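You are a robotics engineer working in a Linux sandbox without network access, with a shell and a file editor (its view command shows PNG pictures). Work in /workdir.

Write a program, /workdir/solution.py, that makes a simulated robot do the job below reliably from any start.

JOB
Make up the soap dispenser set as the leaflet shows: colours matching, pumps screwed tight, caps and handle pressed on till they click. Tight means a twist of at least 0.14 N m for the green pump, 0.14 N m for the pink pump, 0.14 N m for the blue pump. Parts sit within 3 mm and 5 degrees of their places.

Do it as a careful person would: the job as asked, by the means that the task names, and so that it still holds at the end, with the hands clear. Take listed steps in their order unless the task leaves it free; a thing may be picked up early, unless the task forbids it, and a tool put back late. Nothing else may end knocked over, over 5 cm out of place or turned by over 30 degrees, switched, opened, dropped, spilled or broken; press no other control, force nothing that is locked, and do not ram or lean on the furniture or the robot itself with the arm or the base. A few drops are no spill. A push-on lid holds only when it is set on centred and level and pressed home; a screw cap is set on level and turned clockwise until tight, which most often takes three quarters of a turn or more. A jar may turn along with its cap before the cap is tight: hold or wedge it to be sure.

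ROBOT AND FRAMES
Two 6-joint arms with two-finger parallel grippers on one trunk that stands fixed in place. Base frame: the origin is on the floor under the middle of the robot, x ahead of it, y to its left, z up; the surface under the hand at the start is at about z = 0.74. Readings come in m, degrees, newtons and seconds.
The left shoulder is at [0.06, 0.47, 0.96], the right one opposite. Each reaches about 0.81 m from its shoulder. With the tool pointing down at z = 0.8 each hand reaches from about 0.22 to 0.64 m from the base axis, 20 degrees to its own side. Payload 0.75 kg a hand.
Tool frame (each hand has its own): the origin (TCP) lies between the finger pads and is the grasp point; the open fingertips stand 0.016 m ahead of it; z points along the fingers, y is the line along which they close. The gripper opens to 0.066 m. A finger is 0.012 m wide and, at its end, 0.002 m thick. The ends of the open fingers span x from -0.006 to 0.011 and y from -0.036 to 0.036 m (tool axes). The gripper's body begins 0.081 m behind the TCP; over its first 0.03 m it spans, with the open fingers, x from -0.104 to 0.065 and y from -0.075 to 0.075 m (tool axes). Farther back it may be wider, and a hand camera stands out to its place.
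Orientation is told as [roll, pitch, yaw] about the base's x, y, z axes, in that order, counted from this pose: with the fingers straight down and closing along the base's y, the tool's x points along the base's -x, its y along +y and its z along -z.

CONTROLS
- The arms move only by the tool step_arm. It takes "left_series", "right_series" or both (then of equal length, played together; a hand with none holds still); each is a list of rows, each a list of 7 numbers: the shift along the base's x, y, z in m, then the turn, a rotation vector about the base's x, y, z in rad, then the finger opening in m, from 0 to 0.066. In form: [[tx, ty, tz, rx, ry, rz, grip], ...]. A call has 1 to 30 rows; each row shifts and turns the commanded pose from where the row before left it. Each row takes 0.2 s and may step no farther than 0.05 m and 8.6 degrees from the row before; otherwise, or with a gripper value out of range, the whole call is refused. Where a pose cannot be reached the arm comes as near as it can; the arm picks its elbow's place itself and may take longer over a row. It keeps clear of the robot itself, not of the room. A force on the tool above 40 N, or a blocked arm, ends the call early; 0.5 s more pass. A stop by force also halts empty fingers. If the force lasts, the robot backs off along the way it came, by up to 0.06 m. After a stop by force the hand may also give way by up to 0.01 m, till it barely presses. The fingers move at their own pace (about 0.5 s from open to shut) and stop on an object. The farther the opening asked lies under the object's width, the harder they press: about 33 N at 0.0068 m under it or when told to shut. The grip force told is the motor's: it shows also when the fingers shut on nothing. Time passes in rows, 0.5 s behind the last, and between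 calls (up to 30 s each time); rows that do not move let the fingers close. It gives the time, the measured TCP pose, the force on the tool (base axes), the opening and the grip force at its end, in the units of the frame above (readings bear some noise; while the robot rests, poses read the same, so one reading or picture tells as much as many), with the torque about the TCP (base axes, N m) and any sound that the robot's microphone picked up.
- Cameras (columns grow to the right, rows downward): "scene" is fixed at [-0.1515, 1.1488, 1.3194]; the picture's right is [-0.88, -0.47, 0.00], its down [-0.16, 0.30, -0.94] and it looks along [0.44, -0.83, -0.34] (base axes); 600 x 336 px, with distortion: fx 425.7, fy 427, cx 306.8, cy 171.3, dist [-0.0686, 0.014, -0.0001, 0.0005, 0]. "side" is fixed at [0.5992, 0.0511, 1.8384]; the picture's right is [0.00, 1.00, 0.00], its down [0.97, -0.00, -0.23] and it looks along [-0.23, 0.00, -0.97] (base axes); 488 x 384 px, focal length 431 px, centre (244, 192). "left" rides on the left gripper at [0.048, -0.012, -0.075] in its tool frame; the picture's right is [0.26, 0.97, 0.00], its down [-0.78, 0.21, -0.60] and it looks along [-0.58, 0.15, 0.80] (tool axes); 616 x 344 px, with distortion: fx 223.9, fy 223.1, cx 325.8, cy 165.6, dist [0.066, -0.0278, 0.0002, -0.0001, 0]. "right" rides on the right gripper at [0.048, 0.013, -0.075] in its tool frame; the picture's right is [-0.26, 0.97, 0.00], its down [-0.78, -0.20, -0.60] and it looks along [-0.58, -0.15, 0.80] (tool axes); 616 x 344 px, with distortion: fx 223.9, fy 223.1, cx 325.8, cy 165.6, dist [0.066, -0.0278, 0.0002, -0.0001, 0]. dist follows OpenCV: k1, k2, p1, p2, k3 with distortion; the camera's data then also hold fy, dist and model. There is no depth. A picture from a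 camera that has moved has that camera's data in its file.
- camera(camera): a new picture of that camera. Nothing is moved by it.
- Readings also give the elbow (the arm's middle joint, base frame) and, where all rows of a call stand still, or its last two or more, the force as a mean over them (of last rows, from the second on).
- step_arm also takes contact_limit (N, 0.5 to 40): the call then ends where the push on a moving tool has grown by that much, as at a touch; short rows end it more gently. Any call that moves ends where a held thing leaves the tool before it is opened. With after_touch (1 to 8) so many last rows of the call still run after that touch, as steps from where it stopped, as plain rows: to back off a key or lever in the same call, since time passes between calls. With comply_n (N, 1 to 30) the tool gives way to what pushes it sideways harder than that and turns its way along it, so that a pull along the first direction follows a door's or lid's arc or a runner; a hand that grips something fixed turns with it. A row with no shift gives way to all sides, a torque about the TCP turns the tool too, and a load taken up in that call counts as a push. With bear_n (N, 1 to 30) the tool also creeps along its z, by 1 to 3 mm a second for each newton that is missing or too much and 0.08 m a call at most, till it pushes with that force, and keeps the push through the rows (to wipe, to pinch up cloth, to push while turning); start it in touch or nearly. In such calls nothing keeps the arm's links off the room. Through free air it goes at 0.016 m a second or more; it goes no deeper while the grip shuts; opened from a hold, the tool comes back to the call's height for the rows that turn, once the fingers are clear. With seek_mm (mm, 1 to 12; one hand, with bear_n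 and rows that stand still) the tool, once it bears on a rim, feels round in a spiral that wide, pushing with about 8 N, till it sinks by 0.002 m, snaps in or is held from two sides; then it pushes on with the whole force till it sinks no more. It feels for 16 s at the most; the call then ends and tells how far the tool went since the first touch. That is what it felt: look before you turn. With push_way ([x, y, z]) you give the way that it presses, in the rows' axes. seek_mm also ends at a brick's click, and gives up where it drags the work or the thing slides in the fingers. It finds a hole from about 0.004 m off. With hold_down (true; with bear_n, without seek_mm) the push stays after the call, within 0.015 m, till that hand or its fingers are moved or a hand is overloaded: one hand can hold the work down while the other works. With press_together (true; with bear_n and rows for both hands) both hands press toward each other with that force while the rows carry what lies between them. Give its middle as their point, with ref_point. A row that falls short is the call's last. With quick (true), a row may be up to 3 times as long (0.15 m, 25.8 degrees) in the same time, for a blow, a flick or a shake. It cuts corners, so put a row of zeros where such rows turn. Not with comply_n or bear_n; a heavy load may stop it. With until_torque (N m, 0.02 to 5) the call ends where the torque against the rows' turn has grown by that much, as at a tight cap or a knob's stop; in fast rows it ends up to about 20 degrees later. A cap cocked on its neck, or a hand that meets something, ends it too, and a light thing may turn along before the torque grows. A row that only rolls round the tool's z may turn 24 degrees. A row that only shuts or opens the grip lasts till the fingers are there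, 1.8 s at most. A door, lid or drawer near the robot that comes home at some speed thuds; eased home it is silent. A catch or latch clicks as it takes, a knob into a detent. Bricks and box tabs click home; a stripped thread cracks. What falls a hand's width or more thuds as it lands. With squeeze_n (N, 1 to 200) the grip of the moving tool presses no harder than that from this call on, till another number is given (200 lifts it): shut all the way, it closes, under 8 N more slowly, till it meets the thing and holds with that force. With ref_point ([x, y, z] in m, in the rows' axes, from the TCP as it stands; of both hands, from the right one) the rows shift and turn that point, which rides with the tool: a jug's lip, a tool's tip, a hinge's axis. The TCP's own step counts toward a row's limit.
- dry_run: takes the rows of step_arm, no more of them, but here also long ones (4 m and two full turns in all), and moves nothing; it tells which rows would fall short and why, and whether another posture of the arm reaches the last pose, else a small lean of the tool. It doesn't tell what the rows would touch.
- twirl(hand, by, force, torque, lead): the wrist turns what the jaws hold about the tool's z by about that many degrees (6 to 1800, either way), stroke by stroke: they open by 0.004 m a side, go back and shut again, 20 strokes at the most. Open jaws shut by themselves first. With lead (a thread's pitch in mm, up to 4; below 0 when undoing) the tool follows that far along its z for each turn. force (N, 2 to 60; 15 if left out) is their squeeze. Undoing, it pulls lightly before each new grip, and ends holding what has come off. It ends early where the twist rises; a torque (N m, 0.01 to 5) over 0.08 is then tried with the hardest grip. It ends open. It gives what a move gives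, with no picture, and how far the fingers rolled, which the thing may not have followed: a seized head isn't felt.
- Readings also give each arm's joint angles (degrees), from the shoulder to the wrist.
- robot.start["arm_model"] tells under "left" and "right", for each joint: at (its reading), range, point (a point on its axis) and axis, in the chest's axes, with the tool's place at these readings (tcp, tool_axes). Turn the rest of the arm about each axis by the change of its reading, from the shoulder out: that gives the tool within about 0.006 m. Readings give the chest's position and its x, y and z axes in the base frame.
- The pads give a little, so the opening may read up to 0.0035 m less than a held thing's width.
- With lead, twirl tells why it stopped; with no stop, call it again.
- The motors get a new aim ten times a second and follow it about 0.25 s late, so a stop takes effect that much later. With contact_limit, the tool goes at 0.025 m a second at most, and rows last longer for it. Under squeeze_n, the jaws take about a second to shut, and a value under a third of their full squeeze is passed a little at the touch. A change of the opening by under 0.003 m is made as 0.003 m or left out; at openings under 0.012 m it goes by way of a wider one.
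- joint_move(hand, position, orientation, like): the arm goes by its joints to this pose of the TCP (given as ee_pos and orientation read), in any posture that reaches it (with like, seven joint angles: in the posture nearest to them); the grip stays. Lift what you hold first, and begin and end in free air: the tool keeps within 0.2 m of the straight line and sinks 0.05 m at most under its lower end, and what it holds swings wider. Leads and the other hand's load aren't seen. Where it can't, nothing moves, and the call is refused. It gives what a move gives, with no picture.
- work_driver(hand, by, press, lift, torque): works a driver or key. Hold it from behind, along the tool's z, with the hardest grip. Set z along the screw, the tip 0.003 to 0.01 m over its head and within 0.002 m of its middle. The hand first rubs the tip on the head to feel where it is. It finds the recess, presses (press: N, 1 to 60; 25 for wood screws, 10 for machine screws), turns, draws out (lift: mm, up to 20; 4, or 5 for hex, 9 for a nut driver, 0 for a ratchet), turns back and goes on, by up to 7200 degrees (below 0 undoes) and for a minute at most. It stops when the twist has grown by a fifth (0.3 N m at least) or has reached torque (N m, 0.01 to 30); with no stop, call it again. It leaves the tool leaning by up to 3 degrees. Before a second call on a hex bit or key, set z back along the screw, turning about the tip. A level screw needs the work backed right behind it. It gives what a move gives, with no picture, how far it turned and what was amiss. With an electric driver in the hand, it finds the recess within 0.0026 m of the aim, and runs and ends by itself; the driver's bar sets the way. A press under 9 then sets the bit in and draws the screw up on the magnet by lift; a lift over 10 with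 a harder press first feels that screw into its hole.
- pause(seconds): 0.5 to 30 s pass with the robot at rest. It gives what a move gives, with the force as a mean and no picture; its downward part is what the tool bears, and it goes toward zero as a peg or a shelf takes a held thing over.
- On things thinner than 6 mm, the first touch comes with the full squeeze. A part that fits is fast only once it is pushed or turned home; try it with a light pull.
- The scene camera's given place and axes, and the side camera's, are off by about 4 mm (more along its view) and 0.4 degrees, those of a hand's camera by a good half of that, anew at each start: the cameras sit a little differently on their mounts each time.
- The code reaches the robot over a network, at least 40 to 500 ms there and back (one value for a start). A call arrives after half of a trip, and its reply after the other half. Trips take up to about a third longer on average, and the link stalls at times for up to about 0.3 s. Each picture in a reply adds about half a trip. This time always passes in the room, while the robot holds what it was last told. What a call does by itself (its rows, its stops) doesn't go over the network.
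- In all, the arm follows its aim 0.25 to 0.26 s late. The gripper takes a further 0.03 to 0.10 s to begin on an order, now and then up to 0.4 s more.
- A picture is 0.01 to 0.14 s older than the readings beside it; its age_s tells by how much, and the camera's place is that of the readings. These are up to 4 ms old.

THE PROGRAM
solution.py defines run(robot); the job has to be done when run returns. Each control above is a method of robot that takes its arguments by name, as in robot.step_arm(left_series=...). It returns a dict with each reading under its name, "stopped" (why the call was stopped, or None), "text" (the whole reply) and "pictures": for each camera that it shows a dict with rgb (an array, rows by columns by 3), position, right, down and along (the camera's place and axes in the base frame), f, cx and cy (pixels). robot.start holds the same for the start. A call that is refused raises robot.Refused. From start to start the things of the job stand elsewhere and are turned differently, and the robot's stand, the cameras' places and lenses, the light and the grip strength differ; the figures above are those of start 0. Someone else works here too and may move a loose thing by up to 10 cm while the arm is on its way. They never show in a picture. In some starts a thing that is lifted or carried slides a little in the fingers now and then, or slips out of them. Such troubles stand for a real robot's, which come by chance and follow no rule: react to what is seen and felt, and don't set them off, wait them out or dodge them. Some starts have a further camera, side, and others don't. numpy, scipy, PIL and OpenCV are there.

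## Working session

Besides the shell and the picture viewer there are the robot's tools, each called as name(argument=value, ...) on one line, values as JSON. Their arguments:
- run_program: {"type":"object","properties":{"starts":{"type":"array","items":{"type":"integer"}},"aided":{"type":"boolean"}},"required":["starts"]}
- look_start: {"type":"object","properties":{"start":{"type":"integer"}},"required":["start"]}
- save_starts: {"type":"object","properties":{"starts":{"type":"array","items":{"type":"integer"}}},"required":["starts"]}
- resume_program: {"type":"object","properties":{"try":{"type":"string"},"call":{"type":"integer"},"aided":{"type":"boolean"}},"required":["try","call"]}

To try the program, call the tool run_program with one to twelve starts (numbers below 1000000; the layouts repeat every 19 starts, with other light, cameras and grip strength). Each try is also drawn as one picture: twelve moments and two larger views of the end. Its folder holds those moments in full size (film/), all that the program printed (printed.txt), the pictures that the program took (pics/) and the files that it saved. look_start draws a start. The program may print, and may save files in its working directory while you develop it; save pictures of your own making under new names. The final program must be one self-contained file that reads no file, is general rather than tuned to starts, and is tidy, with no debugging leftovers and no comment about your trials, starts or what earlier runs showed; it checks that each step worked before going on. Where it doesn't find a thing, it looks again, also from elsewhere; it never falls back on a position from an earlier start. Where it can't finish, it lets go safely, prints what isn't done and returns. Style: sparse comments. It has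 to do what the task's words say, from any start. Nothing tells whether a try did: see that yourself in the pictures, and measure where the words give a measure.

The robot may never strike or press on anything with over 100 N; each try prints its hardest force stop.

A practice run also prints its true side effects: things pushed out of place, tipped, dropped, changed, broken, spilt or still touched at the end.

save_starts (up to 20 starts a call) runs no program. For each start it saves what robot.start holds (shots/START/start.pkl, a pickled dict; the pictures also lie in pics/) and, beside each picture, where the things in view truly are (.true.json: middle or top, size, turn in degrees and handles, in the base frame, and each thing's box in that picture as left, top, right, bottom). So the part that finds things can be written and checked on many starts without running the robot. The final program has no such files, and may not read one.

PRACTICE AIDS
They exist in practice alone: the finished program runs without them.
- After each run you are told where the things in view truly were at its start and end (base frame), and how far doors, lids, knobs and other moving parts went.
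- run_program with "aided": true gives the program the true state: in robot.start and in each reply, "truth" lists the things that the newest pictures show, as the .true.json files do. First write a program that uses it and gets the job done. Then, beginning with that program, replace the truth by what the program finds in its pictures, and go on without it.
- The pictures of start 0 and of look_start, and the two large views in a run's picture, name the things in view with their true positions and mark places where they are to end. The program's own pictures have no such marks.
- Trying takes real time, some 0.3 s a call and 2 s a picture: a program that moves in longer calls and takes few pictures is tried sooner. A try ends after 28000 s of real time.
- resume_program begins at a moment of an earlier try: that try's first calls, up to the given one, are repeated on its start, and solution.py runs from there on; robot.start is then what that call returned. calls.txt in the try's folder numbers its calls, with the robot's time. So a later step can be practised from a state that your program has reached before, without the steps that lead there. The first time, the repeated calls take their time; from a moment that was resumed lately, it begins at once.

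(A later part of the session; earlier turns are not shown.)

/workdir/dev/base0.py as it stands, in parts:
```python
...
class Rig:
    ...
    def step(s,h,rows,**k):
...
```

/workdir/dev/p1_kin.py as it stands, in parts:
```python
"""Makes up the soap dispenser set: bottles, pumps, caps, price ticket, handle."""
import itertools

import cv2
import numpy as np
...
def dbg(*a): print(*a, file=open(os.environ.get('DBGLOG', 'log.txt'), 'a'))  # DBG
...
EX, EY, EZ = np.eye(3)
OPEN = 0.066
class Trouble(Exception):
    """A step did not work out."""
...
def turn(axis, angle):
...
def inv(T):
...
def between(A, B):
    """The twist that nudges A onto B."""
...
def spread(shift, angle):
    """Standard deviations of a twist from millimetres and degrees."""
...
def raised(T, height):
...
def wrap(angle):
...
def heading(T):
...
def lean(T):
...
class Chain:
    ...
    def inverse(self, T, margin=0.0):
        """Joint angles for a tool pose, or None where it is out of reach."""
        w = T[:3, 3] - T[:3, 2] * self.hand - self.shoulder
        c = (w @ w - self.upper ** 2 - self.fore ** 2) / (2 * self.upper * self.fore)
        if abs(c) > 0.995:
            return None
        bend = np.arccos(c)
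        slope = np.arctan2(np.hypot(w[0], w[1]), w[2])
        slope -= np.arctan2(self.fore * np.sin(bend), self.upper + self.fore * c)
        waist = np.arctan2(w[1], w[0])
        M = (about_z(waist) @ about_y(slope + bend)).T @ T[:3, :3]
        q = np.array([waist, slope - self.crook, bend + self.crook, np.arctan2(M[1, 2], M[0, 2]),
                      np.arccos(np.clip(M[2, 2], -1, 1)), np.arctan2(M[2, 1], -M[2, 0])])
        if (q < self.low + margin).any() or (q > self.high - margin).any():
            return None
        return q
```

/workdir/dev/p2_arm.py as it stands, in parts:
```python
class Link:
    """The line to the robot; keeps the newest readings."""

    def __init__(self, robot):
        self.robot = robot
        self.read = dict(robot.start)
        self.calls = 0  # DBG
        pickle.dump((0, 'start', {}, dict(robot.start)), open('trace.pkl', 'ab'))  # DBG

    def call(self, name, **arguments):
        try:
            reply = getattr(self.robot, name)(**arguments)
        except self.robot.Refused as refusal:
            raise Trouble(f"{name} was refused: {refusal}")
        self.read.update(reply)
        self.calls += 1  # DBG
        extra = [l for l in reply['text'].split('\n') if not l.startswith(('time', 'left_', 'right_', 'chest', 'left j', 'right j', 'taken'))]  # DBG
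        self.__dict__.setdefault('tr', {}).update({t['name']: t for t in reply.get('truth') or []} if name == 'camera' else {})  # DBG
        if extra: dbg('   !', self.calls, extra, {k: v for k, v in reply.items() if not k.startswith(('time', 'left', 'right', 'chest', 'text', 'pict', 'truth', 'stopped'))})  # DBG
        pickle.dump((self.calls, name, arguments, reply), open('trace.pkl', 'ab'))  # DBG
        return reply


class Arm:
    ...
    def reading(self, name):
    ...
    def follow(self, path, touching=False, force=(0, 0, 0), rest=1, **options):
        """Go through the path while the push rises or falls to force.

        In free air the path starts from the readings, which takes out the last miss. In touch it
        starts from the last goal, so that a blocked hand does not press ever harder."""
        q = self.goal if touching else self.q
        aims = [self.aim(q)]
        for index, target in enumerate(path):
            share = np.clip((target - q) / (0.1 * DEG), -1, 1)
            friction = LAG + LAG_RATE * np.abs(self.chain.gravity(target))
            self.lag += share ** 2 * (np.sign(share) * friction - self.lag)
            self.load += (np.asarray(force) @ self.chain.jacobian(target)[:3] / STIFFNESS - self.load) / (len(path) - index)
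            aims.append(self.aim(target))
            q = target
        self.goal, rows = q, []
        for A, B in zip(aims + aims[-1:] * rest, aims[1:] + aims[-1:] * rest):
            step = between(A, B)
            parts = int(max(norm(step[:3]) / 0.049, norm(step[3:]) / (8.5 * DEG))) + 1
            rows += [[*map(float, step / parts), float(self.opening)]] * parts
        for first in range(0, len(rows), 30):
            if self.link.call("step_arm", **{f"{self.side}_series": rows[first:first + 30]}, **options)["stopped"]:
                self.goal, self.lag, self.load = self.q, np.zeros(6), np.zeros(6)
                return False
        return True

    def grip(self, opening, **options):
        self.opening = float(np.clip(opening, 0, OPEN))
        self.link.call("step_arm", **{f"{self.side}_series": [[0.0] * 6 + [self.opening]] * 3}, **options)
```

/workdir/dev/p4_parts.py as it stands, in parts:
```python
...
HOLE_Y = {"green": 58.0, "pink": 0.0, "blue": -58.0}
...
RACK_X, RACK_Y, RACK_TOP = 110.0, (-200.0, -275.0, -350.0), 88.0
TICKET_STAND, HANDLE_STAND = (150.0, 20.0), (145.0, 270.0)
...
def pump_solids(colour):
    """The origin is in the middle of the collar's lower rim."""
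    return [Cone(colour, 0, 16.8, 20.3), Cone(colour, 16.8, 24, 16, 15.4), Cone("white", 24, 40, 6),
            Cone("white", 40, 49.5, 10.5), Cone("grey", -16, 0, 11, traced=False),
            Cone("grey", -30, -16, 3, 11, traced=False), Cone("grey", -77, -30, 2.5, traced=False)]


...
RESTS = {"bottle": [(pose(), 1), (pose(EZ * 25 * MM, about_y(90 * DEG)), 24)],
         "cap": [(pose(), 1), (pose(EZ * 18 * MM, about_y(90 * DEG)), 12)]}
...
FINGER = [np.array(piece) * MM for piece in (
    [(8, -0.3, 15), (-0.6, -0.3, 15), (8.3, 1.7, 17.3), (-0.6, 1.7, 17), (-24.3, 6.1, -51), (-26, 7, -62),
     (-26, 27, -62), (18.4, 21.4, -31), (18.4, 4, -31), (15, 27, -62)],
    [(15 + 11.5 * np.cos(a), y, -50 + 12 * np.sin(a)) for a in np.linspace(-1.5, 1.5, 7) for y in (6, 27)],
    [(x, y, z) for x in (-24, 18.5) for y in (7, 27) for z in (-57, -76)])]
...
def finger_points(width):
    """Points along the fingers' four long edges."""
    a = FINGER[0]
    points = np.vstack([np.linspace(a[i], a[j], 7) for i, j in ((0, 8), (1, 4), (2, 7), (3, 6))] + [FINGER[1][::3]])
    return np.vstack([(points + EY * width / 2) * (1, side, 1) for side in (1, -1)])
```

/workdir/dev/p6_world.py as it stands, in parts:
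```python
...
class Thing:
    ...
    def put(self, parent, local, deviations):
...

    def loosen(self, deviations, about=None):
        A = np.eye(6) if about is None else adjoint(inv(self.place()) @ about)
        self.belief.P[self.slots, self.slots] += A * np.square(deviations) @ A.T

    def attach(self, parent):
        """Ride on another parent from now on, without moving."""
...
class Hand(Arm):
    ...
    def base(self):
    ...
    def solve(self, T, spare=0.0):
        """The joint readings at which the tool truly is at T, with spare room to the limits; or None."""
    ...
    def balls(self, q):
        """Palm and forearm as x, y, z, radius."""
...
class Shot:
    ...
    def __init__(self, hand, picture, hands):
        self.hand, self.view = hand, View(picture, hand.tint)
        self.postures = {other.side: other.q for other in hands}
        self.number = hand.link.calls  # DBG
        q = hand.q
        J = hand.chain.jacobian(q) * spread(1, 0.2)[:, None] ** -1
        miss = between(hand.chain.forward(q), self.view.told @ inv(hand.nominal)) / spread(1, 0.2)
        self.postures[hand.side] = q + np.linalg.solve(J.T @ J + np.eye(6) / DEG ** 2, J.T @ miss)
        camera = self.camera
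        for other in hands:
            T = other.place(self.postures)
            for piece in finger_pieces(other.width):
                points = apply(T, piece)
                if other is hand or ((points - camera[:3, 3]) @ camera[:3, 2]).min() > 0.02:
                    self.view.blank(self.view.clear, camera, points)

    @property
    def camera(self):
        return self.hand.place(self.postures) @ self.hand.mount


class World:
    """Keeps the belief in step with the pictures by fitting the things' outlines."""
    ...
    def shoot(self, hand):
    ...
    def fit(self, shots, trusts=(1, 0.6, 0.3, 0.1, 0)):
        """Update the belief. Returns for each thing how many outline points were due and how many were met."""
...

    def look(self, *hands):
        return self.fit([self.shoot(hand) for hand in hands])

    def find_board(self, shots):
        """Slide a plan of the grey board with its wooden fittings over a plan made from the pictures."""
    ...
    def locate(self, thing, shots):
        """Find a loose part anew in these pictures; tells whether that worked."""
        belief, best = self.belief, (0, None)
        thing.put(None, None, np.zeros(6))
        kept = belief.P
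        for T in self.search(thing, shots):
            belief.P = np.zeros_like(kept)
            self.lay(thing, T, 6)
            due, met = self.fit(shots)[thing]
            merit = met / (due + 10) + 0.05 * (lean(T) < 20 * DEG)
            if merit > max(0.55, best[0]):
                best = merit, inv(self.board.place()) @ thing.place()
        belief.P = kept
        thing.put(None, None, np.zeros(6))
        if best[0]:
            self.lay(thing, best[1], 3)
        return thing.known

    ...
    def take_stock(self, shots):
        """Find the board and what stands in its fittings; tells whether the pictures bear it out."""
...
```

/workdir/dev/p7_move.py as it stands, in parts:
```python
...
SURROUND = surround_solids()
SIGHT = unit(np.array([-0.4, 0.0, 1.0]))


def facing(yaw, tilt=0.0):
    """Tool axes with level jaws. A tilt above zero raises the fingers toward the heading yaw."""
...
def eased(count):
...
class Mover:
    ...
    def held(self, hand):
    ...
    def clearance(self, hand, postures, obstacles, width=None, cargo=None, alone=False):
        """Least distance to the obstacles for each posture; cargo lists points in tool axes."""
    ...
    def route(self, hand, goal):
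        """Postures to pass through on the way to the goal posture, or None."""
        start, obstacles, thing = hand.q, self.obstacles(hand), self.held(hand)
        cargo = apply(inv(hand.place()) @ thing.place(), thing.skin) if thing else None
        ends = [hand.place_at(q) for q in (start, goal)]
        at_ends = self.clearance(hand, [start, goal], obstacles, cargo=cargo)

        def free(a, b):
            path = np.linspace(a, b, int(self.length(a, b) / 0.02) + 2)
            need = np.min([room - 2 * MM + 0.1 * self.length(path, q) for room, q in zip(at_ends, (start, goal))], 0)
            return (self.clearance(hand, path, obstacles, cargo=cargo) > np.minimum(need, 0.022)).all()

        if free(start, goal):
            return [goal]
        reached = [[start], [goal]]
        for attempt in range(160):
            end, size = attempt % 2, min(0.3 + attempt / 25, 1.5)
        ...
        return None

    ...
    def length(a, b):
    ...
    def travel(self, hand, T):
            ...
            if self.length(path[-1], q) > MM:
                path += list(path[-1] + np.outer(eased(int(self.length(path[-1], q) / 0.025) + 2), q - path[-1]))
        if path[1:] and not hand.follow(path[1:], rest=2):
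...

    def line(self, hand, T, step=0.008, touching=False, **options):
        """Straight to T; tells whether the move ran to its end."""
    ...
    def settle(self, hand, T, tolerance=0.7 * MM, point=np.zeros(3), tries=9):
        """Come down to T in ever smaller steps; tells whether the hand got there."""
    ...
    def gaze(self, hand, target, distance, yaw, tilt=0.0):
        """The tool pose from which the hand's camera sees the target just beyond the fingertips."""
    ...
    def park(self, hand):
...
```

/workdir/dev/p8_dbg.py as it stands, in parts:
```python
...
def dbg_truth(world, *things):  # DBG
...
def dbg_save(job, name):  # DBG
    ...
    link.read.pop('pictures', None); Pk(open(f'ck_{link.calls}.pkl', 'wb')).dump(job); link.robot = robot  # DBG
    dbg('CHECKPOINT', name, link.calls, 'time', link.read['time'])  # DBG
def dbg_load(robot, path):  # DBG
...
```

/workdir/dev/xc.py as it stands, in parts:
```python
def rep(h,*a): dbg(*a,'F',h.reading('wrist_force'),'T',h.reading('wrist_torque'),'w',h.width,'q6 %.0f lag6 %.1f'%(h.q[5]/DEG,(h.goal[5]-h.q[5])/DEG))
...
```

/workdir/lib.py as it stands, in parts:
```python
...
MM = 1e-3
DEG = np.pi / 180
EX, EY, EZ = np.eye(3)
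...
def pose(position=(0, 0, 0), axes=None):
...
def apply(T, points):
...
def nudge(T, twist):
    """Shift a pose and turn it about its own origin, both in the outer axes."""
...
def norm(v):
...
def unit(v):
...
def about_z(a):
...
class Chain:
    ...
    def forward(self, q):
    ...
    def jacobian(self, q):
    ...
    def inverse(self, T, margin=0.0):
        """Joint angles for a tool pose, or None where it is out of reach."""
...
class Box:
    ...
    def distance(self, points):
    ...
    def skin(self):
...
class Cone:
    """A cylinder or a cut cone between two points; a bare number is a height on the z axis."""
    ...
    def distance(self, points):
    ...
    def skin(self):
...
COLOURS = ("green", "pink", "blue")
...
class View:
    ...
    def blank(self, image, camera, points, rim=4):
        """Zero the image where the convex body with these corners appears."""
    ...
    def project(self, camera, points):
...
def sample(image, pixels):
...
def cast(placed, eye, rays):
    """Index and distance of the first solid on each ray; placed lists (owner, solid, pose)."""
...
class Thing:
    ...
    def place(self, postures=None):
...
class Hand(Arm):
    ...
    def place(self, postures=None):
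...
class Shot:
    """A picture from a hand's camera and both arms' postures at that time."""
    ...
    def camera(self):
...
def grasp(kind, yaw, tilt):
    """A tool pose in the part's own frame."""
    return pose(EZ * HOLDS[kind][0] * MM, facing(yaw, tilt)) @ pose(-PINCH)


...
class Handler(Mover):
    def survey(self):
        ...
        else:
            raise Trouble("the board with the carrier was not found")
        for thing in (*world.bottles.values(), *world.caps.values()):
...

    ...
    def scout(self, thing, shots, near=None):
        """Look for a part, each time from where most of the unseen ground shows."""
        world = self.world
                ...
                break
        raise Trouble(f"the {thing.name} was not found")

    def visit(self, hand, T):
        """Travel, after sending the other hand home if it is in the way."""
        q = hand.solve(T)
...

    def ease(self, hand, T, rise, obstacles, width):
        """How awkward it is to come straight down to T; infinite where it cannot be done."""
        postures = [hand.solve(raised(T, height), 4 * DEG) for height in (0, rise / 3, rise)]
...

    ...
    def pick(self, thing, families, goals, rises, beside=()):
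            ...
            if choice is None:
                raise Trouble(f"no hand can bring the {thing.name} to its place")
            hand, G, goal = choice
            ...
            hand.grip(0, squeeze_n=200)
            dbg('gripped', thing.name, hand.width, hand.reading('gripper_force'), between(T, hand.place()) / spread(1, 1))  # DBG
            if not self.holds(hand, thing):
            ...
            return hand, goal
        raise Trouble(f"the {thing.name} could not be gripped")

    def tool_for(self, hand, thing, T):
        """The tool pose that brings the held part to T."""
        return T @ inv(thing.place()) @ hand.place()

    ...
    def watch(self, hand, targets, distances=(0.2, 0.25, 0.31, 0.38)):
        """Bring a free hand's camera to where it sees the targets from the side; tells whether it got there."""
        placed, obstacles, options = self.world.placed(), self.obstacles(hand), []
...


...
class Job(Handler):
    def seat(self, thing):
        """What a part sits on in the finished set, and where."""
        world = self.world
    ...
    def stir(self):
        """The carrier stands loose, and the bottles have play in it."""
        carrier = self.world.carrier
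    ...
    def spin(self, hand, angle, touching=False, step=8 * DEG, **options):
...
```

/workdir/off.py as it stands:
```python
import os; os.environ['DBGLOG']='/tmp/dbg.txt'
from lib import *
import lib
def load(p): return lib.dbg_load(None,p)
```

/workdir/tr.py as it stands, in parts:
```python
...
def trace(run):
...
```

```bash
cd /workdir && cat tr.py; cat > t15.py <<'EOF'
from off import *
import sys
m=load('016_start1/ck_227.pkl'); w=m.world; h=w.hands[sys.argv[2]=='r']
f=open(f'runs/{sys.argv[1]}/trace.pkl','rb'); a,b=int(sys.argv[3]),int(sys.argv[4]); q0=None
while 1:
    try: n,name,args,rep=pickle.load(f)
    except EOFError: break
    w.link.read.update(rep)
    if a<=n<=b and name=='step_arm':
        q=h.q; tau=-np.r_[h.reading('wrist_force'),h.reading('wrist_torque')]@h.chain.jacobian(q)
        if q0 is None: q0=q; C=h.chain.forward(q)
        else:
            for r in args.get(h.side+'_series',[]): C=nudge(C,np.array(r[:6]))
        print(n,'dq',((q-q0)/DEG).round(1),'aim-q',((h.chain.inverse(C)-q)/DEG).round(1),'tau',tau.round(1))
EOF
python3 t15.py 024_start1 l 168 177
```

```text
import pickle,numpy as np
def trace(run):
    out=[]; f=open(f'{run}/trace.pkl','rb')
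    while True:
        try: out.append(pickle.load(f))
        except EOFError: return out
def pics(run):
    last={}; out=[]
    for n,name,a,r in trace(run):
        last.update(r)
        if name=='camera': out.append((a['camera'],r['pictures'][a['camera']],dict(last),n))
    return out
168 dq [0. 0. 0. 0. 0. 0.] aim-q [ 0.  0. -0.  0.  0. -0.] tau [ 0.2 -1.4 -2.4 -0.2 -1.6  0. ]
169 dq [-0.   0.  -0.  -0.2 -0.3  0. ] aim-q [ 0.  -0.  -0.1 -0.1  0.  -0.6] tau [ 0.7 -1.3 -2.1 -0.1 -1.5 -0.1]
170 dq [-0.1 -1.3  3.7 -0.5 -3.8  0.7] aim-q [-0.4 -1.2  0.4  0.1  0.5 -0. ] tau [-0.8  0.5  2.6  0.   2.1  0.1]
171 dq [-0.1 -0.6  5.8 -1.  -5.9  2.1] aim-q [-0.4  0.4  0.4  0.1  0.2 -0.4] tau [-0.2  0.6  0.4  0.   0.1  0.1]
172 dq [-0.3 -0.1  6.  -0.6 -5.7  1.9] aim-q [-0.2  1.2  0.7  0.2  0.8 -0.2] tau [ 0.1  3.7  2.5  0.2  0.7 -0.1]
173 dq [-0.2 -0.2  6.1 -0.8 -5.9  2.1] aim-q [-0.3  2.   1.1  0.8  1.6 -0.5] tau [-0.3  7.9  6.   0.7  2.1  0.1]
174 dq [-0.2 -0.1  6.6 -0.8 -5.8  2.3] aim-q [-0.3  2.8  1.1  1.1  2.1 -0.7] tau [0.  9.9 7.9 1.  3.  0. ]
175 dq [-0.4 -0.1  6.6 -0.7 -5.8  2.3] aim-q [-0.2  3.6  1.6  1.4  2.6 -0.7] tau [ 0.4 11.8  9.3  1.4  3.2  0. ]
176 dq [-0.3 -0.1  6.7 -0.7 -5.8  2.3] aim-q [-0.2  4.4  2.   1.8  3.2 -0.7] tau [-0.3 17.1 13.8  1.6  5.1 -0. ]
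177 dq [-0.2 -0.   6.7 -0.9 -6.   2.2] aim-q [ 0.  -0.2 -0.7  0.   0.3 -0.6] tau [ 0.2 -1.2 -0.1  0.1  0.3  0. ]
```

```bash
cd /workdir
cat >> off.py <<'EOF'
def shots(m,run):
    w=m.world; f=open(f'runs/{run}/trace.pkl','rb')
    while 1:
        try: n,name,args,rep=pickle.load(f)
        except EOFError: return
        w.link.read.update(rep); w.link.calls=n
        if name=='camera':
            h=w.hands[args['camera']=='right']; yield Shot(h,rep['pictures'][h.side],w.hands),{t['name']:t for t in rep.get('truth') or []}
EOF
cat > t15.py <<'EOF'
from off import *
m=load('023_start1/ck_470.pkl'); w=m.world
az,z=np.meshgrid(np.arange(-180,180)*DEG,np.arange(100,0,-.5)*MM); acc=np.zeros(az.shape+(3,)); n=np.zeros(az.shape); out=[]
X,Y=np.meshgrid(np.arange(-25,25,.25)*MM,np.arange(-25,25,.25)*MM); noz=[]
for run in ('012_start1','023_start1','024_start1'):
  for s,tr in shots(m,run):
    for c in COLOURS:
        u=tr.get(c+' bottle')
        if u and not u['tilt']:
            T=w.board.place()@pose(u['centre']-w.link.origin-EZ*.053,about_z(u['yaw']*DEG)); N=np.stack([np.cos(az),np.sin(az),0*z],-1); P=apply(T,N*.0247+z[...,None]*EZ); cam=s.camera
            face=(unit(cam[:3,3]-P)*(N@T[:3,:3].T)).sum(-1); px=s.view.project(cam,P); wt=(face>.3)*sample(s.view.clear,px)*(norm(cam[:3,3]-T[:3,3])<.3)
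            im=sample(s.view.rgb,px)
            if wt.sum()>12000: out.append(np.clip(im*wt[...,None]*1.5,0,255))
        u=tr.get(c+' pump')
        if u and not u['tilt']:
            T=w.board.place()@pose(u['centre']-w.link.origin+EZ*.014,about_z(u['yaw']*DEG)); P=apply(T,np.stack([X,Y,0*X+.0485],-1)); px=s.view.project(s.camera,P)
            if sample(s.view.clear,px).mean()>.9 and norm(s.camera[:3,3]-P[100,100])<.14: noz.append(sample(s.view.rgb,px))
print(len(out),len(noz)); out=out[::max(1,len(out)//12)][:12]
A=np.vstack([np.hstack(out[i:i+4]) for i in (0,4,8)]); B=np.hstack(noz[::max(1,len(noz)//7)][:7]); B=np.pad(B,((0,0),(0,A.shape[1]-B.shape[1]),(0,0)))
cv2.imwrite('m1.png',np.vstack([A,B*1.3])[:,:,::-1])
EOF
python3 t15.py
```

```text
7 16Traceback (most recent call last):
  File "/workdir/t15.py", line 19, in <module>
    A=np.vstack([np.hstack(out[i:i+4]) for i in (0,4,8)]); B=np.hstack(noz[::max(1,len(noz)//7)][:7]); B=np.pad(B,((0,0),(0,A.shape[1]-B.shape[1]),(0,0)))
                 ~~~~~~~~~^^^^^^^^^^^^
    return _nx.concatenate(arrs, 1, dtype=dtype, casting=casting)
           ~~~~~~~~~~~~~~~^^^^^^^^^^^^^^^^^^^^^^^^^^^^^^^^^^^^^^^
ValueError: need at least one array to concatenate
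```

View /workdir/m1.png

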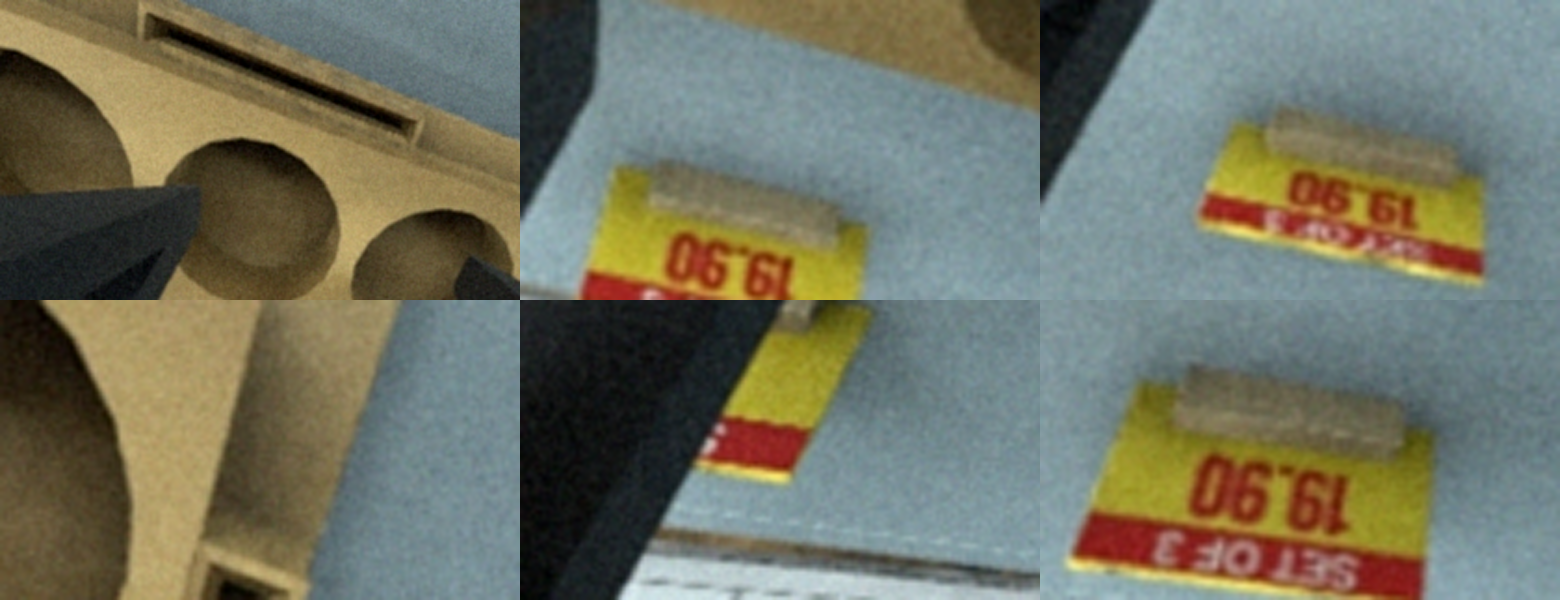

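```bash
cd /workdir && sed -i 's/wt.sum()>12000/wt.sum()>10000/; s/face>.3/face>.2/; s/<.3)$/<.4)/' t15.py && python3 t15.py
```

```text
67 16[ WARN:0@5.982] global loadsave.cpp:1063 imwrite_ Unsupported depth image for selected encoder is fallbacked to CV_8U.
```

View /workdir/m1.png

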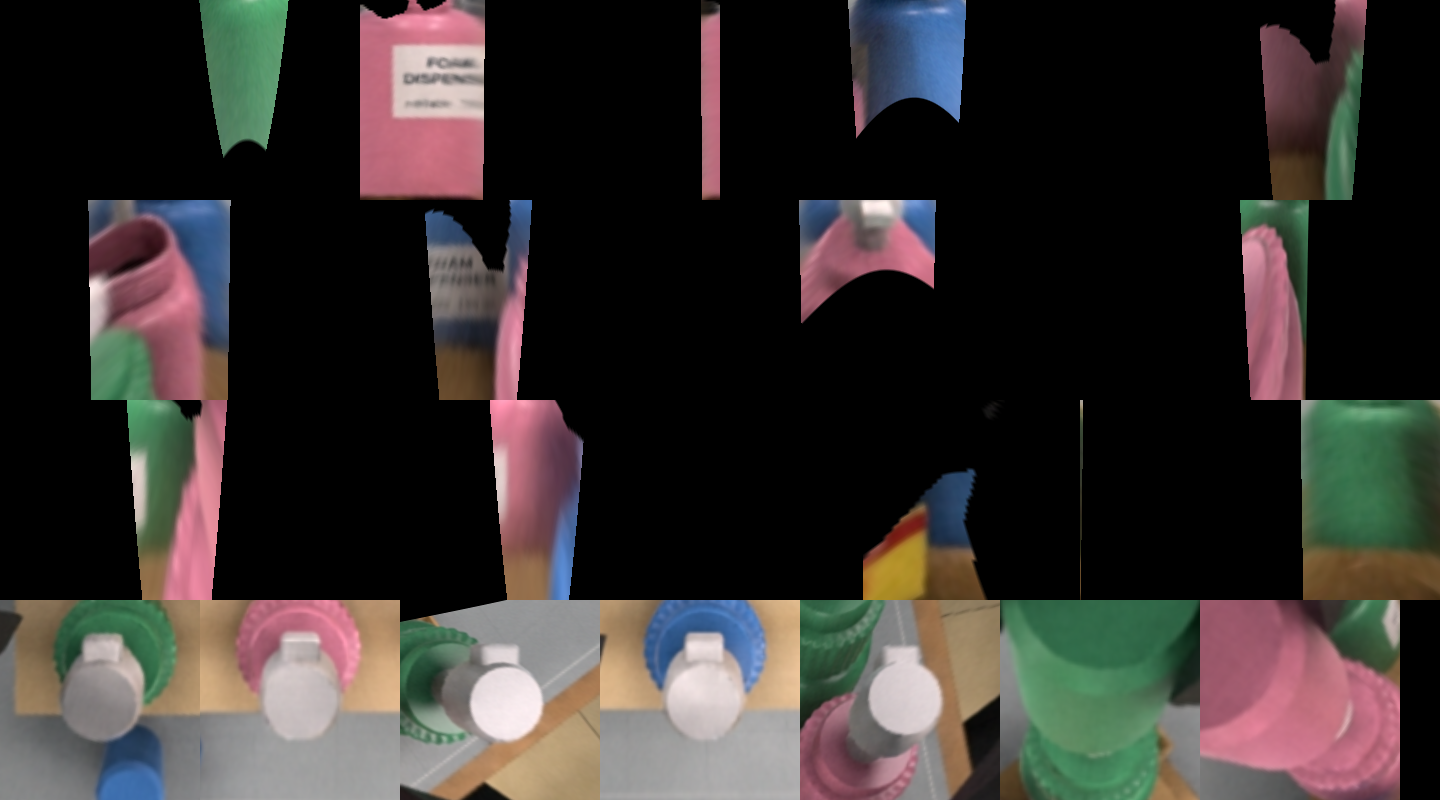

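```bash
cd /workdir && mkdir -p old && cp -r dev old/dev_a && python3 - <<'EOF'
def sub(f,a,b,n=1):
    s=open(f).read(); assert s.count(a)>=1,(f,a); open(f,'w').write(s.replace(a,b) if n==0 else s.replace(a,b,n))
f='dev/p1_kin.py'
sub(f,'import itertools\n','import itertools\nfrom collections import namedtuple\n')
f='dev/p2_arm.py'
sub(f,'''keeps the newest readings."""''','''keeps the newest readings and counts the clicks heard."""''')
sub(f,'''        self.robot = robot
''','''        self.robot, self.clicks = robot, 0
''')
sub(f,'''        self.read.update(reply)
''','''        self.read.update(reply)
        self.clicks += any(word in str(reply.get("heard")) for word in ("snap", "click"))
''')
sub(f,", {k: v for k, v in reply.items() if not k.startswith(('time', 'left', 'right', 'chest', 'text', 'pict', 'truth', 'stopped'))})  # DBG",")  # DBG")
sub(f,"'right j', 'taken'","'right j', 'taken', 'stops so'")
sub(f,'''            parts = int(max(norm(step[:3]) / 0.049, norm(step[3:]) / (8.5 * DEG))) + 1
''','''            size = max(norm(step[:3]) / 0.049, norm(step[3:]) / (8.5 * DEG))
            parts = int(size / 3 if options.get("quick") else size) + 1
''')
sub(f,'''    def grip(self, opening, **options):
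        self.opening = float(np.clip(opening, 0, OPEN))
        self.link.call("step_arm", **{f"{self.side}_series": [[0.0] * 6 + [self.opening]] * 3}, **options)
''','''    def spin(self, angle, step, touching=False, **options):
        """Turn the last joint alone; angles above zero run clockwise as seen from above."""
        start = self.goal if touching else self.q
        path = np.linspace(start, start + np.eye(6)[5] * angle, int(abs(angle) / step) + 2)[1:]
        return self.follow(path, touching, quick=bool(step > 8 * DEG), **options)

    def push(self, newtons):
        self.follow([self.q] * 3, force=-EZ * newtons)

    def relax(self):
        self.follow([self.q] * 2, True)

    def grip(self, opening):
        self.opening = float(np.clip(opening, 0, OPEN))
        self.link.call("step_arm", **{f"{self.side}_series": [[0.0] * 6 + [self.opening]] * 3})
''')
f='dev/p4_parts.py'
sub(f,'''    """The origin is in the middle of the collar's lower rim."""''','''    """The origin is in the middle of the collar's lower rim; the nozzle points along -x."""''')
sub(f,'''            Cone("white", 40, 49.5, 10.5), Cone("grey", -16, 0, 11, traced=False),
            Cone("grey", -30, -16, 3, 11, traced=False), Cone("grey", -77, -30, 2.5, traced=False)]''','''            Cone("white", 40, 49.5, 10.5), Box("white", (-14.5, -8), (-4.5, 4.5), (42, 48.5), traced=False),
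            Cone("grey", -16, 0, 11, traced=False), Cone("grey", -30, -16, 3, 11, traced=False),
            Cone("grey", -77, -30, 2.5, traced=False)]''')
sub(f,'''    """Points along the fingers' four long edges."""
    a = FINGER[0]
    points = np.vstack([np.linspace(a[i], a[j], 7) for i, j in ((0, 8), (1, 4), (2, 7), (3, 6))] + [FINGER[1][::3]])
''','''    """Points along the fingers' long edges and their backs."""
    edges = [np.linspace(FINGER[0][i], FINGER[0][j], 7) for i, j in ((0, 8), (1, 4), (2, 7), (3, 6))]
    points = np.vstack(edges + [(edges[2] + edges[3]) / 2, FINGER[1][::3]])
''')
f='dev/p6_world.py'
sub(f,'''                    self.view.blank(self.view.clear, camera, points)

''','''                    self.view.blank(self.view.clear, camera, points)
            for *centre, radius in other.balls(other.q) if other is not hand else []:
                if (centre - camera[:3, 3]) @ camera[:3, 2] > radius + 0.02:
                    self.view.blank(self.view.clear, camera, centre + 1.2 * radius * np.r_[np.eye(3), -np.eye(3)])

''')
sub(f,'''    def look(self, *hands):
        return self.fit([self.shoot(hand) for hand in hands])

''','')
f='dev/p7_move.py'
sub(f,'''        if free(start, goal):
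            return [goal]
        reached''','''        if self.world.board.known and norm((ends[0] - ends[1])[:2, 3]) > 0.04:
            lowest = [apply(T, cargo if thing else [PINCH])[:, 2].min() - self.world.board.place()[2, 3] for T in ends]
            vias = [self.above(hand, T, TRANSIT - low) for T, low in zip(ends, lowest) if low < TRANSIT - 0.01]
            if all(free(a, b) for a, b in zip([start] + vias, vias + [goal])):
                return vias + [goal]
        elif free(start, goal):
            return [goal]
        reached''')
sub(f,'''        return None

    @staticmethod''','''        return [goal] if free(start, goal) else None

    @staticmethod
    def above(hand, T, height):
        """The posture that lifts the tool straight up from T by as much of the height as the arm can."""
        postures = (hand.solve(raised(T, height * share), 6 * DEG * share - 0.4 * DEG) for share in (1, 0.75, 0.5, 0.25, 0))
        return next(q for q in postures if q is not None)

    @staticmethod
    def within_reach(hand, T):
        """T, with the hand leaning in about its fingertips if the arm would be at full stretch."""
        axis = unit(np.cross(T[:3, 3] - hand.chain.shoulder, EZ))
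        for angle in np.arange(40) * 0.5 * DEG:
            leaning = nudge(T @ pose(PINCH), np.r_[0, 0, 0, axis * angle]) @ pose(-PINCH)
            q = hand.solve(leaning)
            if q is not None and q[2] - hand.chain.crook > 20 * DEG:
                return leaning
        return T

    @staticmethod''')
sub(f,'''SIGHT = unit(np.array([-0.4, 0.0, 1.0]))
''','''SIGHT = unit(np.array([-0.4, 0.0, 1.0]))
PINCH = np.array([0.8, 0.0, 11.0]) * MM
TRANSIT = 0.128  # this high over the board, a hand or its load passes over every loose part
''')
sub(f,"eased(int(self.length(path[-1], q) / 0.025) + 2)","eased(int(self.length(path[-1], q) / 0.03) + 2)")
EOF
cat > dev/p9_job.py <<'EOF'


# ---------------------------------------------------------------- finding

HEADINGS = np.arange(24) * 15 * DEG
# Survey views: the point looked at (y toward the hand's own side), heading and tilt.
SURVEYS = [[(0.44, 0.06, -30, 0), (0.64, 0.22, -5, 6), (0.4, 0.33, 0, 0)],
           [(0.32, 0.1, -50, -5), (0.5, 0.36, 60, 0), (0.52, 0.5, 0, 0)]]


def well_seen(seen, thing):
    due, met = seen[thing]
    return met >= max((0.3 if thing.kind == "ticket" else 0.45) * due, 8)


class Finder(Mover):
    """Takes the hands' cameras to where they are needed."""

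    def __init__(self, world):
        super().__init__(world)
        self.missing, self.shots = {}, []

    def visit(self, hand, T):
        """Travel, after sending the other hand home if it is in the way."""
        q = hand.solve(T)
        if q is not None and (self.clearance(hand, [q], [])[0] < 0.04 or self.route(hand, q) is None):
            self.park(self.other(hand))
        self.travel(hand, T)

    def survey(self):
        world, shots = self.world, []
        fresh = world.belief.x.copy(), world.belief.P.copy()
        for hand in world.hands:
            self.park(hand)
        for views in SURVEYS:
            for hand in world.hands:
                for x, y, yaw, tilt in views:
                    target = np.array([x, hand.sign * y, 0.75])
                    self.travel(hand, self.gaze(hand, target, 0.44, hand.sign * yaw * DEG, tilt * DEG))
                    shots.append(world.shoot(hand))
            if world.take_stock(shots):
                break
            for thing in world.things:
                thing.forget()
            world.belief.x, world.belief.P = fresh
        else:
            raise Trouble("the board with the carrier was not found")
        for thing in (*world.bottles.values(), *world.caps.values()):
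            self.scout(thing, shots)

    def look(self, *hands):
        """Take pictures, update the belief and note the loose parts that are not where they were."""
        self.shots = [self.world.shoot(hand) for hand in hands]
        seen = self.world.fit(self.shots)
        for thing, (due, met) in seen.items():
            if thing.kind in ("bottle", "cap") and thing.parent is self.world.board and due > 24 and met < due / 4:
                dbg('MISSING', thing.name)  # DBG
                self.missing[thing] = thing.place()[:3, 3]
        return seen

    def find_missing(self):
        for thing, near in list(self.missing.items()):
            self.scout(thing, self.shots, near)
            dbg_truth(self.world, thing)  # DBG
            del self.missing[thing]

    def visible(self, view, camera, points, placed):
        eye = camera[:3, 3]
        _, depth = cast(placed, eye, unit(points - eye))
        in_view = sample(cv2.erode(view.clear, np.ones((17, 17))), view.project(camera, points))
        return (depth > norm(points - eye) - 5 * MM) * in_view

    def scout(self, thing, shots, near=None):
        """Look for a part, each time from where most of the unseen ground shows."""
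        world = self.world
        grid = np.mgrid[-0.13:0.3:0.03, -0.6:0.6:0.03, 0.02:0.03].reshape(3, -1).T
        odds = np.where(np.abs(grid - (0.075, 0, 0)) < (0.18, 0.45, 1), 1, 0.2).min(1)
        spots = apply(world.board.place(), grid)
        if near is not None:
            odds = 0.01 * odds + np.exp(-(norm((spots - near)[:, :2]) / 0.12) ** 2)
        for _ in range(10):
            if shots and (world.locate(thing, shots) or len(shots) > 2 and world.locate(thing, shots[-2:])):
                return
            thing.forget()
            placed, options = world.placed(), []
            unseen = odds * 0.15 ** sum(self.visible(shot.view, shot.camera, spots, placed) for shot in shots)
            for spot in self.random.choice(spots, 150, p=unseen / unseen.sum()):
                hand = world.hands[int(spot[1] < self.random.normal(0, 0.08))]
                T = self.gaze(hand, spot, *self.random.uniform((0.3, -2, -0.4), (0.45, 2, 0.6)))
                if T[2, 3] > 0.99 and not self.held(hand) and hand.solve(T, 4 * DEG) is not None:
                    options.append((unseen @ self.visible(hand.open_view, T @ hand.mount, spots, placed), hand, T))
            for _, hand, T in sorted(options, key=lambda option: -option[0])[:6]:
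                try:
                    hand.opening = OPEN
                    self.visit(hand, T)
                except Trouble:
                    continue
                shots.append(world.shoot(hand))
                world.fit(shots[-1:])
                break
        raise Trouble(f"the {thing.name} was not found")

    def watch(self, hand, targets):
        """Bring a free hand's camera to where it sees the targets from the side; tells whether it got there."""
        other, obstacles, options = self.other(hand), self.obstacles(hand), []
        gap = other.width / 2 / MM
        fingers = [Box("none", (-12, 14), (s * gap, s * (gap + 14)), (-76, 14)) for s in (1, -1)]
        placed = self.world.placed() + [(None, box, other.place() @ box.place) for box in fingers]
        middle = targets.mean(0)
        views = itertools.product((0.2, 0.25, 0.31, 0.38), HEADINGS, (25 * DEG, 42 * DEG))
        for T in [hand.place()] + [self.gaze(hand, middle, *view) for view in views]:
            q, camera = hand.solve(T, 3 * DEG), T @ hand.mount
            if q is not None and self.clearance(hand, [q], obstacles, OPEN)[0] > 0.035:
                share = self.visible(hand.open_view, camera, targets, placed).mean()
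                way, sight = self.length(q, hand.q), camera[:3, 3] - middle
                options.append((norm(sight) + 0.1 * unit(sight)[2] - 0.5 * share + 0.05 * way + 0.02 * (way > MM), T))
        hand.opening = OPEN
        for _, T in sorted(options, key=lambda option: option[0])[:4]:
            if self.route(hand, hand.solve(T)):
                self.travel(hand, T)
                return True
        return False


# ---------------------------------------------------------------- picking and carrying

# Where a part is pinched, how thick it is there, how wide the jaws come, how far it is drawn up
# from where it stands, and from how high over its seat it is let down.
Hold = namedtuple("Hold", "height thick wide lift hover")
HOLDS = {kind: Hold(*np.array(sizes) * MM) for kind, sizes in {
    "bottle": (100.5, 33.6, 56, 40, 33), "pump": (10, 40.6, 60, 88, 96), "cap": (19, 35.6, 54, 40, 38),
    "ticket": (42.5, 3, 22, 25, 8), "handle": (174, 17.6, 44, 40, 33)}.items()}
ROUND = ("bottle", "pump", "cap")
TURNS = [turn(EZ, angle) for angle in HEADINGS]


def grasp(kind, yaw, tilt, aside=0.0):
    """A tool pose in the part's own frame."""
    return pose((0, aside, HOLDS[kind].height), facing(yaw, tilt)) @ pose(-PINCH)


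def grasp_families(kind):
    """Pairs of a cost and grasps that differ only by the part's symmetry, the cheapest first."""
    if kind == "ticket":
        return [(tilt + aside / 3, [grasp(kind, -side * 90 * DEG, tilt * DEG, side * aside * MM)])
                for tilt in range(0, 61, 6) for aside in (0, 22, 31) for side in (1, -1)]
    if kind == "handle":
        return [(tilt, [grasp(kind, side * 90 * DEG, tilt * DEG)]) for tilt in range(0, 49, 8) for side in (1, -1)]
    tilts = (0, 12, 22, 30, -15, 38, 45, 52, -28, 60, -45, 90) + (120, 135, 150, -135) * (kind == "cap")
    return [(max(tilt, -2 * tilt), [grasp(kind, yaw, tilt * DEG) for yaw in HEADINGS]) for tilt in tilts]


def unwound(thing, G):
    """The turn of a round part about its axis that lays the jaws of the grasp G along y."""
    return turn(EZ, np.arctan2(G[0, 1], G[1, 1]) if thing.kind in ROUND else 0)


class Handler(Finder):
    """Chooses grasps, picks parts up, carries them and sets them down."""

    def ease(self, hand, T, rise, obstacles, width, strict=True):
        """How awkward it is to come straight down to T; infinite where it cannot be done."""
        postures = []
        for height in (rise, rise / 3, 0):
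            postures.append(hand.solve(raised(T, height), 5 * DEG * strict))
            if postures[-1] is None or np.abs(postures[0] - postures[-1]).max() > 60 * DEG:
                return np.inf
        room = self.clearance(hand, postures, obstacles, width, alone=True).min() / MM
        if room < (0 if strict else -4):
            return np.inf
        bend = min(q[2] for q in postures) / DEG
        wrist = np.abs(postures[-1][[3, 5]]).sum() / DEG
        return 2 * max(0, 10 - room) + 8 * max(0, 3 - room) + 0.6 * max(0, 58 - bend) + 2 * max(0, 36 - bend) + 0.05 * wrist

    def plan(self, thing, now, goals):
        """The cost, hand and grasp of the easiest way to take a part from now to one of the goals."""
        hold, best = HOLDS[thing.kind], (np.inf, None, None)
        for cost, grasps in grasp_families(thing.kind):
            for hand in self.world.hands if cost < best[0] else []:
                around = self.obstacles(hand, [thing])
                itself = [(solid, now @ solid.place) for solid in thing.solids]
                picks = [cost + self.ease(hand, now @ G, hold.lift, around + itself, hold.wide)
                         + 60 * abs((now @ G)[2, 1]) for G in grasps]
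                G = grasps[np.argmin(picks)]
                for goal in goals if min(picks) < best[0] else []:
                    T = goal @ unwound(thing, G) @ G
                    total = min(picks) + self.ease(hand, T, hold.hover + 0.012, around, hold.thick * 1.2)
                    if total < best[0]:
                        best = total, hand, G
        if best[1]: dbg('plan', thing.name, round(best[0]), best[1].side, 'tilt', round(180 - lean(best[2]) / DEG), apply(best[2], PINCH)[1] // MM, best[1].solve(now @ best[2]) // DEG)  # DBG
        return best

    def stands(self, thing):
        """Places on the board to set a part down; each lists the poses that come to the same."""
        world = self.world
        if thing.kind not in ROUND:
            return [[pose(np.r_[TICKET_STAND if thing is world.ticket else HANDLE_STAND, 0] * MM)]]
        around = [(solid, T) for owner, solid, T in world.placed() if owner is not thing and solid.stuff != "board"]
        if thing.kind == "pump":
            spots = np.array([(RACK_X, y, RACK_TOP) for y in RACK_Y]) * MM
        else:
            spots = np.mgrid[-0.06:0.2:0.015, -0.4:0.4:0.015, 0:1].reshape(3, -1).T
        points = apply(world.board.place(), spots + EZ * 0.025)
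        room = np.min([solid.distance(apply(inv(T), points)) for solid, T in around], 0)
        if thing.kind == "pump":
            return [[pose(spot) @ T for T in TURNS] for spot in spots[room > 0.02]]
        chosen, far = [], np.max([norm(points - hand.chain.shoulder) for hand in world.hands], 0)
        for index in np.argsort(far):
            if room[index] > 0.055 and all(norm(spots[index] - spot) > 0.12 for spot in chosen):
                chosen.append(spots[index])
        lying = pose(-EX * thing.skin[:, 2].max() / 2) @ RESTS[thing.kind][1][0]
        return ([[pose(spot) @ T for T in TURNS] for spot in chosen[:5]]
                + [[pose(spot) @ T @ lying @ roll for roll in TURNS[::12]] for spot in chosen[:4] for T in TURNS[::3]])

    def set_down(self, hand, thing, stand):
        board = self.world.board
        goal = self.carry(hand, thing, board, stand)
        self.align(hand, thing, raised(goal, HOLDS[thing.kind].lift), MM)
        self.line(hand, self.tool_for(hand, thing, raised(goal, -2 * MM)), 4 * MM)
        self.release(hand, thing, board)

    def stage(self, thing, goals):
        """Shift a part to a place from which a hand can take it to one of the goals."""
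        board = self.world.board.place()
        for stand in self.stands(thing):
            between_stops = [board @ T for T in stand]
            if self.plan(thing, thing.place(), between_stops)[1] and self.plan(thing, between_stops[0], goals)[1]:
                return self.set_down(self.pick(thing, between_stops), thing, stand)
        raise Trouble(f"no hand can bring the {thing.name} to its place")

    def pick(self, thing, goals):
        """Take a part with a grasp that suits one of the goals, and lift it. Returns the hand."""
        hold = HOLDS[thing.kind]
        for _ in range(6):
            self.find_missing()
            _, hand, G = self.plan(thing, thing.place(), goals)
            if hand is None:
                self.stage(thing, goals)
                continue
            hand.opening = hold.wide
            self.visit(hand, raised(thing.place() @ G, min(hold.lift, 0.036)))
            thing.loosen(spread((1.5, 1.5, 0), 0), pose(thing.place()[:3, 3]))
            if not well_seen(self.look(hand), thing) and thing.kind in RESTS:
                self.missing[thing] = thing.place()[:3, 3]
            dbg_truth(self.world, thing)  # DBG
            if self.missing:
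                continue
            T = thing.place() @ G
            self.settle(hand, raised(T, 0.016), 2.5 * MM, PINCH, 2)
            self.settle(hand, T, MM, PINCH, 6)
            hand.grip(0)
            dbg('gripped', thing.name, hand.width, hand.reading('gripper_force'), between(T, hand.place()) / spread(1, 1))  # DBG
            if not max(hold.thick - 5.5 * MM, 0.7 * MM) < hand.width < hold.thick + 2 * MM:
                hand.grip(hold.wide)
                self.withdraw(hand, 0.04)
                continue
            thing.attach(hand)
            thing.local[1, 3] -= apply(thing.local @ G, PINCH)[1]
            thing.loosen(spread(0.6, 1), hand.place() @ pose(PINCH))
            self.line(hand, raised(T, hold.lift))
            self.check_hold(hand)
            return hand
        raise Trouble(f"the {thing.name} could not be gripped")

    def check_hold(self, hand):
        thing = self.held(hand)
        if thing and hand.width < 0.7 * MM:
            self.missing[thing], self.shots = thing.place()[:3, 3], []
            thing.forget()
            raise Trouble(f"the {thing.name} slipped out of the hand")

    def carry(self, hand, thing, parent, poses):
        """Bring the held part over the handiest of these poses on the parent; returns that pose as measured there."""
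        hold, G = HOLDS[thing.kind], inv(thing.place()) @ hand.place()
        around, hover = self.obstacles(hand), hold.hover + 0.012
        local = min((T @ unwound(thing, G) for T in poses),
                    key=lambda T: self.ease(hand, parent.place() @ T @ G, hover, around, hold.thick * 1.2, False))
        self.visit(hand, raised(parent.place() @ local @ G, hover))
        foot = thing.skin[thing.skin[:, 2] < 10 * MM]
        self.watch(self.other(hand), np.vstack([apply(T, foot) for T in (thing.place(), raised(thing.place(), -hover / 2))]))
        self.measure(hand, thing, 2.5, 4)
        return parent.place() @ local

    def measure(self, hand, thing, shift, angle):
        """See how the part sits in the fingers; it may have slid by so many millimetres and degrees."""
        self.check_hold(hand)
        self.stir()
        thing.loosen(spread((shift, 0.2, shift), (angle / 2, angle, angle / 2)), hand.place() @ pose(PINCH))
        seen = self.look(*self.world.hands)
        if not well_seen(seen, thing):
            thing.loosen(spread((6, 0.5, 6), (4, 12, 4)), hand.place() @ pose(PINCH))
            self.world.fit(self.shots, (1, 1, 0.8, 0.6, 0.45, 0.3, 0.2, 0.1, 0))
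        dbg_truth(self.world, thing, self.world.carrier)  # DBG

    def stir(self):
        """The carrier stands loose, and the bottles have play in it."""
        carrier = self.world.carrier
        carrier.loosen(spread((2, 2, 0), (0, 0, 0.8)))
        for bottle in self.world.bottles.values():
            if bottle.parent is carrier:
                bottle.put(carrier, bottle.local, spread((0.25, 0.25, 0.1), (0.2, 0.2, 0)))

    def tool_for(self, hand, thing, T):
        """The tool pose that brings the held part to T."""
        return T @ inv(thing.place()) @ hand.place()

    def align(self, hand, thing, T, tolerance, point=np.zeros(3)):
        self.settle(hand, self.tool_for(hand, thing, T), tolerance, apply(inv(hand.place()) @ thing.place(), point))

    def withdraw(self, hand, rise):
        self.line(hand, self.within_reach(hand, raised(hand.place(), rise)))

    def release(self, hand, thing, parent, rise=0.04):
        hand.relax()
        thing.attach(parent)
        hand.grip(hand.width + 9 * MM)
        self.withdraw(hand, rise)
        thing.loosen(spread(1.5, 2))
EOF
cat > dev/p9z_steps.py <<'EOF'


# ---------------------------------------------------------------- the job

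FLOOR, PUMP_SEAT, COLLAR, THREAD = 6 * MM, 92.7 * MM, 16.8 * MM, 5.5 * MM
SLOT_X, SLOT_DEPTH, HOLE_DEPTH = -37.8 * MM, 14 * MM, 28 * MM
BOSS, STROKE = 31.5 * MM, 330 * DEG
LABEL_HALF, AZIMUTHS = 57 * DEG, np.arange(180) * 2 * DEG
# The ticket goes in leaning toward the robot, since the fingers find no room beside the bottles.
SLANTS = [pose(EZ * (SLOT_DEPTH - 3 * MM)) @ turn(EY, -angle * DEG) for angle in (7, 10)]


class Job(Handler):
    """The steps of the leaflet. Each can be begun again after any Trouble."""

    def __init__(self, world):
        super().__init__(world)
        self.dither, self.clicks = np.zeros(3), 0

    def seat(self, thing):
        """What a part sits on in the finished set, and where."""
        world = self.world
        if thing.kind == "pump":
            return world.bottles[thing.colour], pose(EZ * PUMP_SEAT)
        if thing.kind == "cap":
            return world.pumps[thing.colour], pose(EZ * COLLAR)
        return world.carrier, pose((SLOT_X * (thing is world.ticket), HOLE_Y.get(thing.colour, 0) * MM, FLOOR))

    def bring(self, thing, poses):
        """Get a part over one of these poses, given in its seat's frame. Returns the hand and that pose."""
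        parent, seat = self.seat(thing)
        poses = [seat @ T for T in poses]
        goals = [parent.place() @ T for T in poses]
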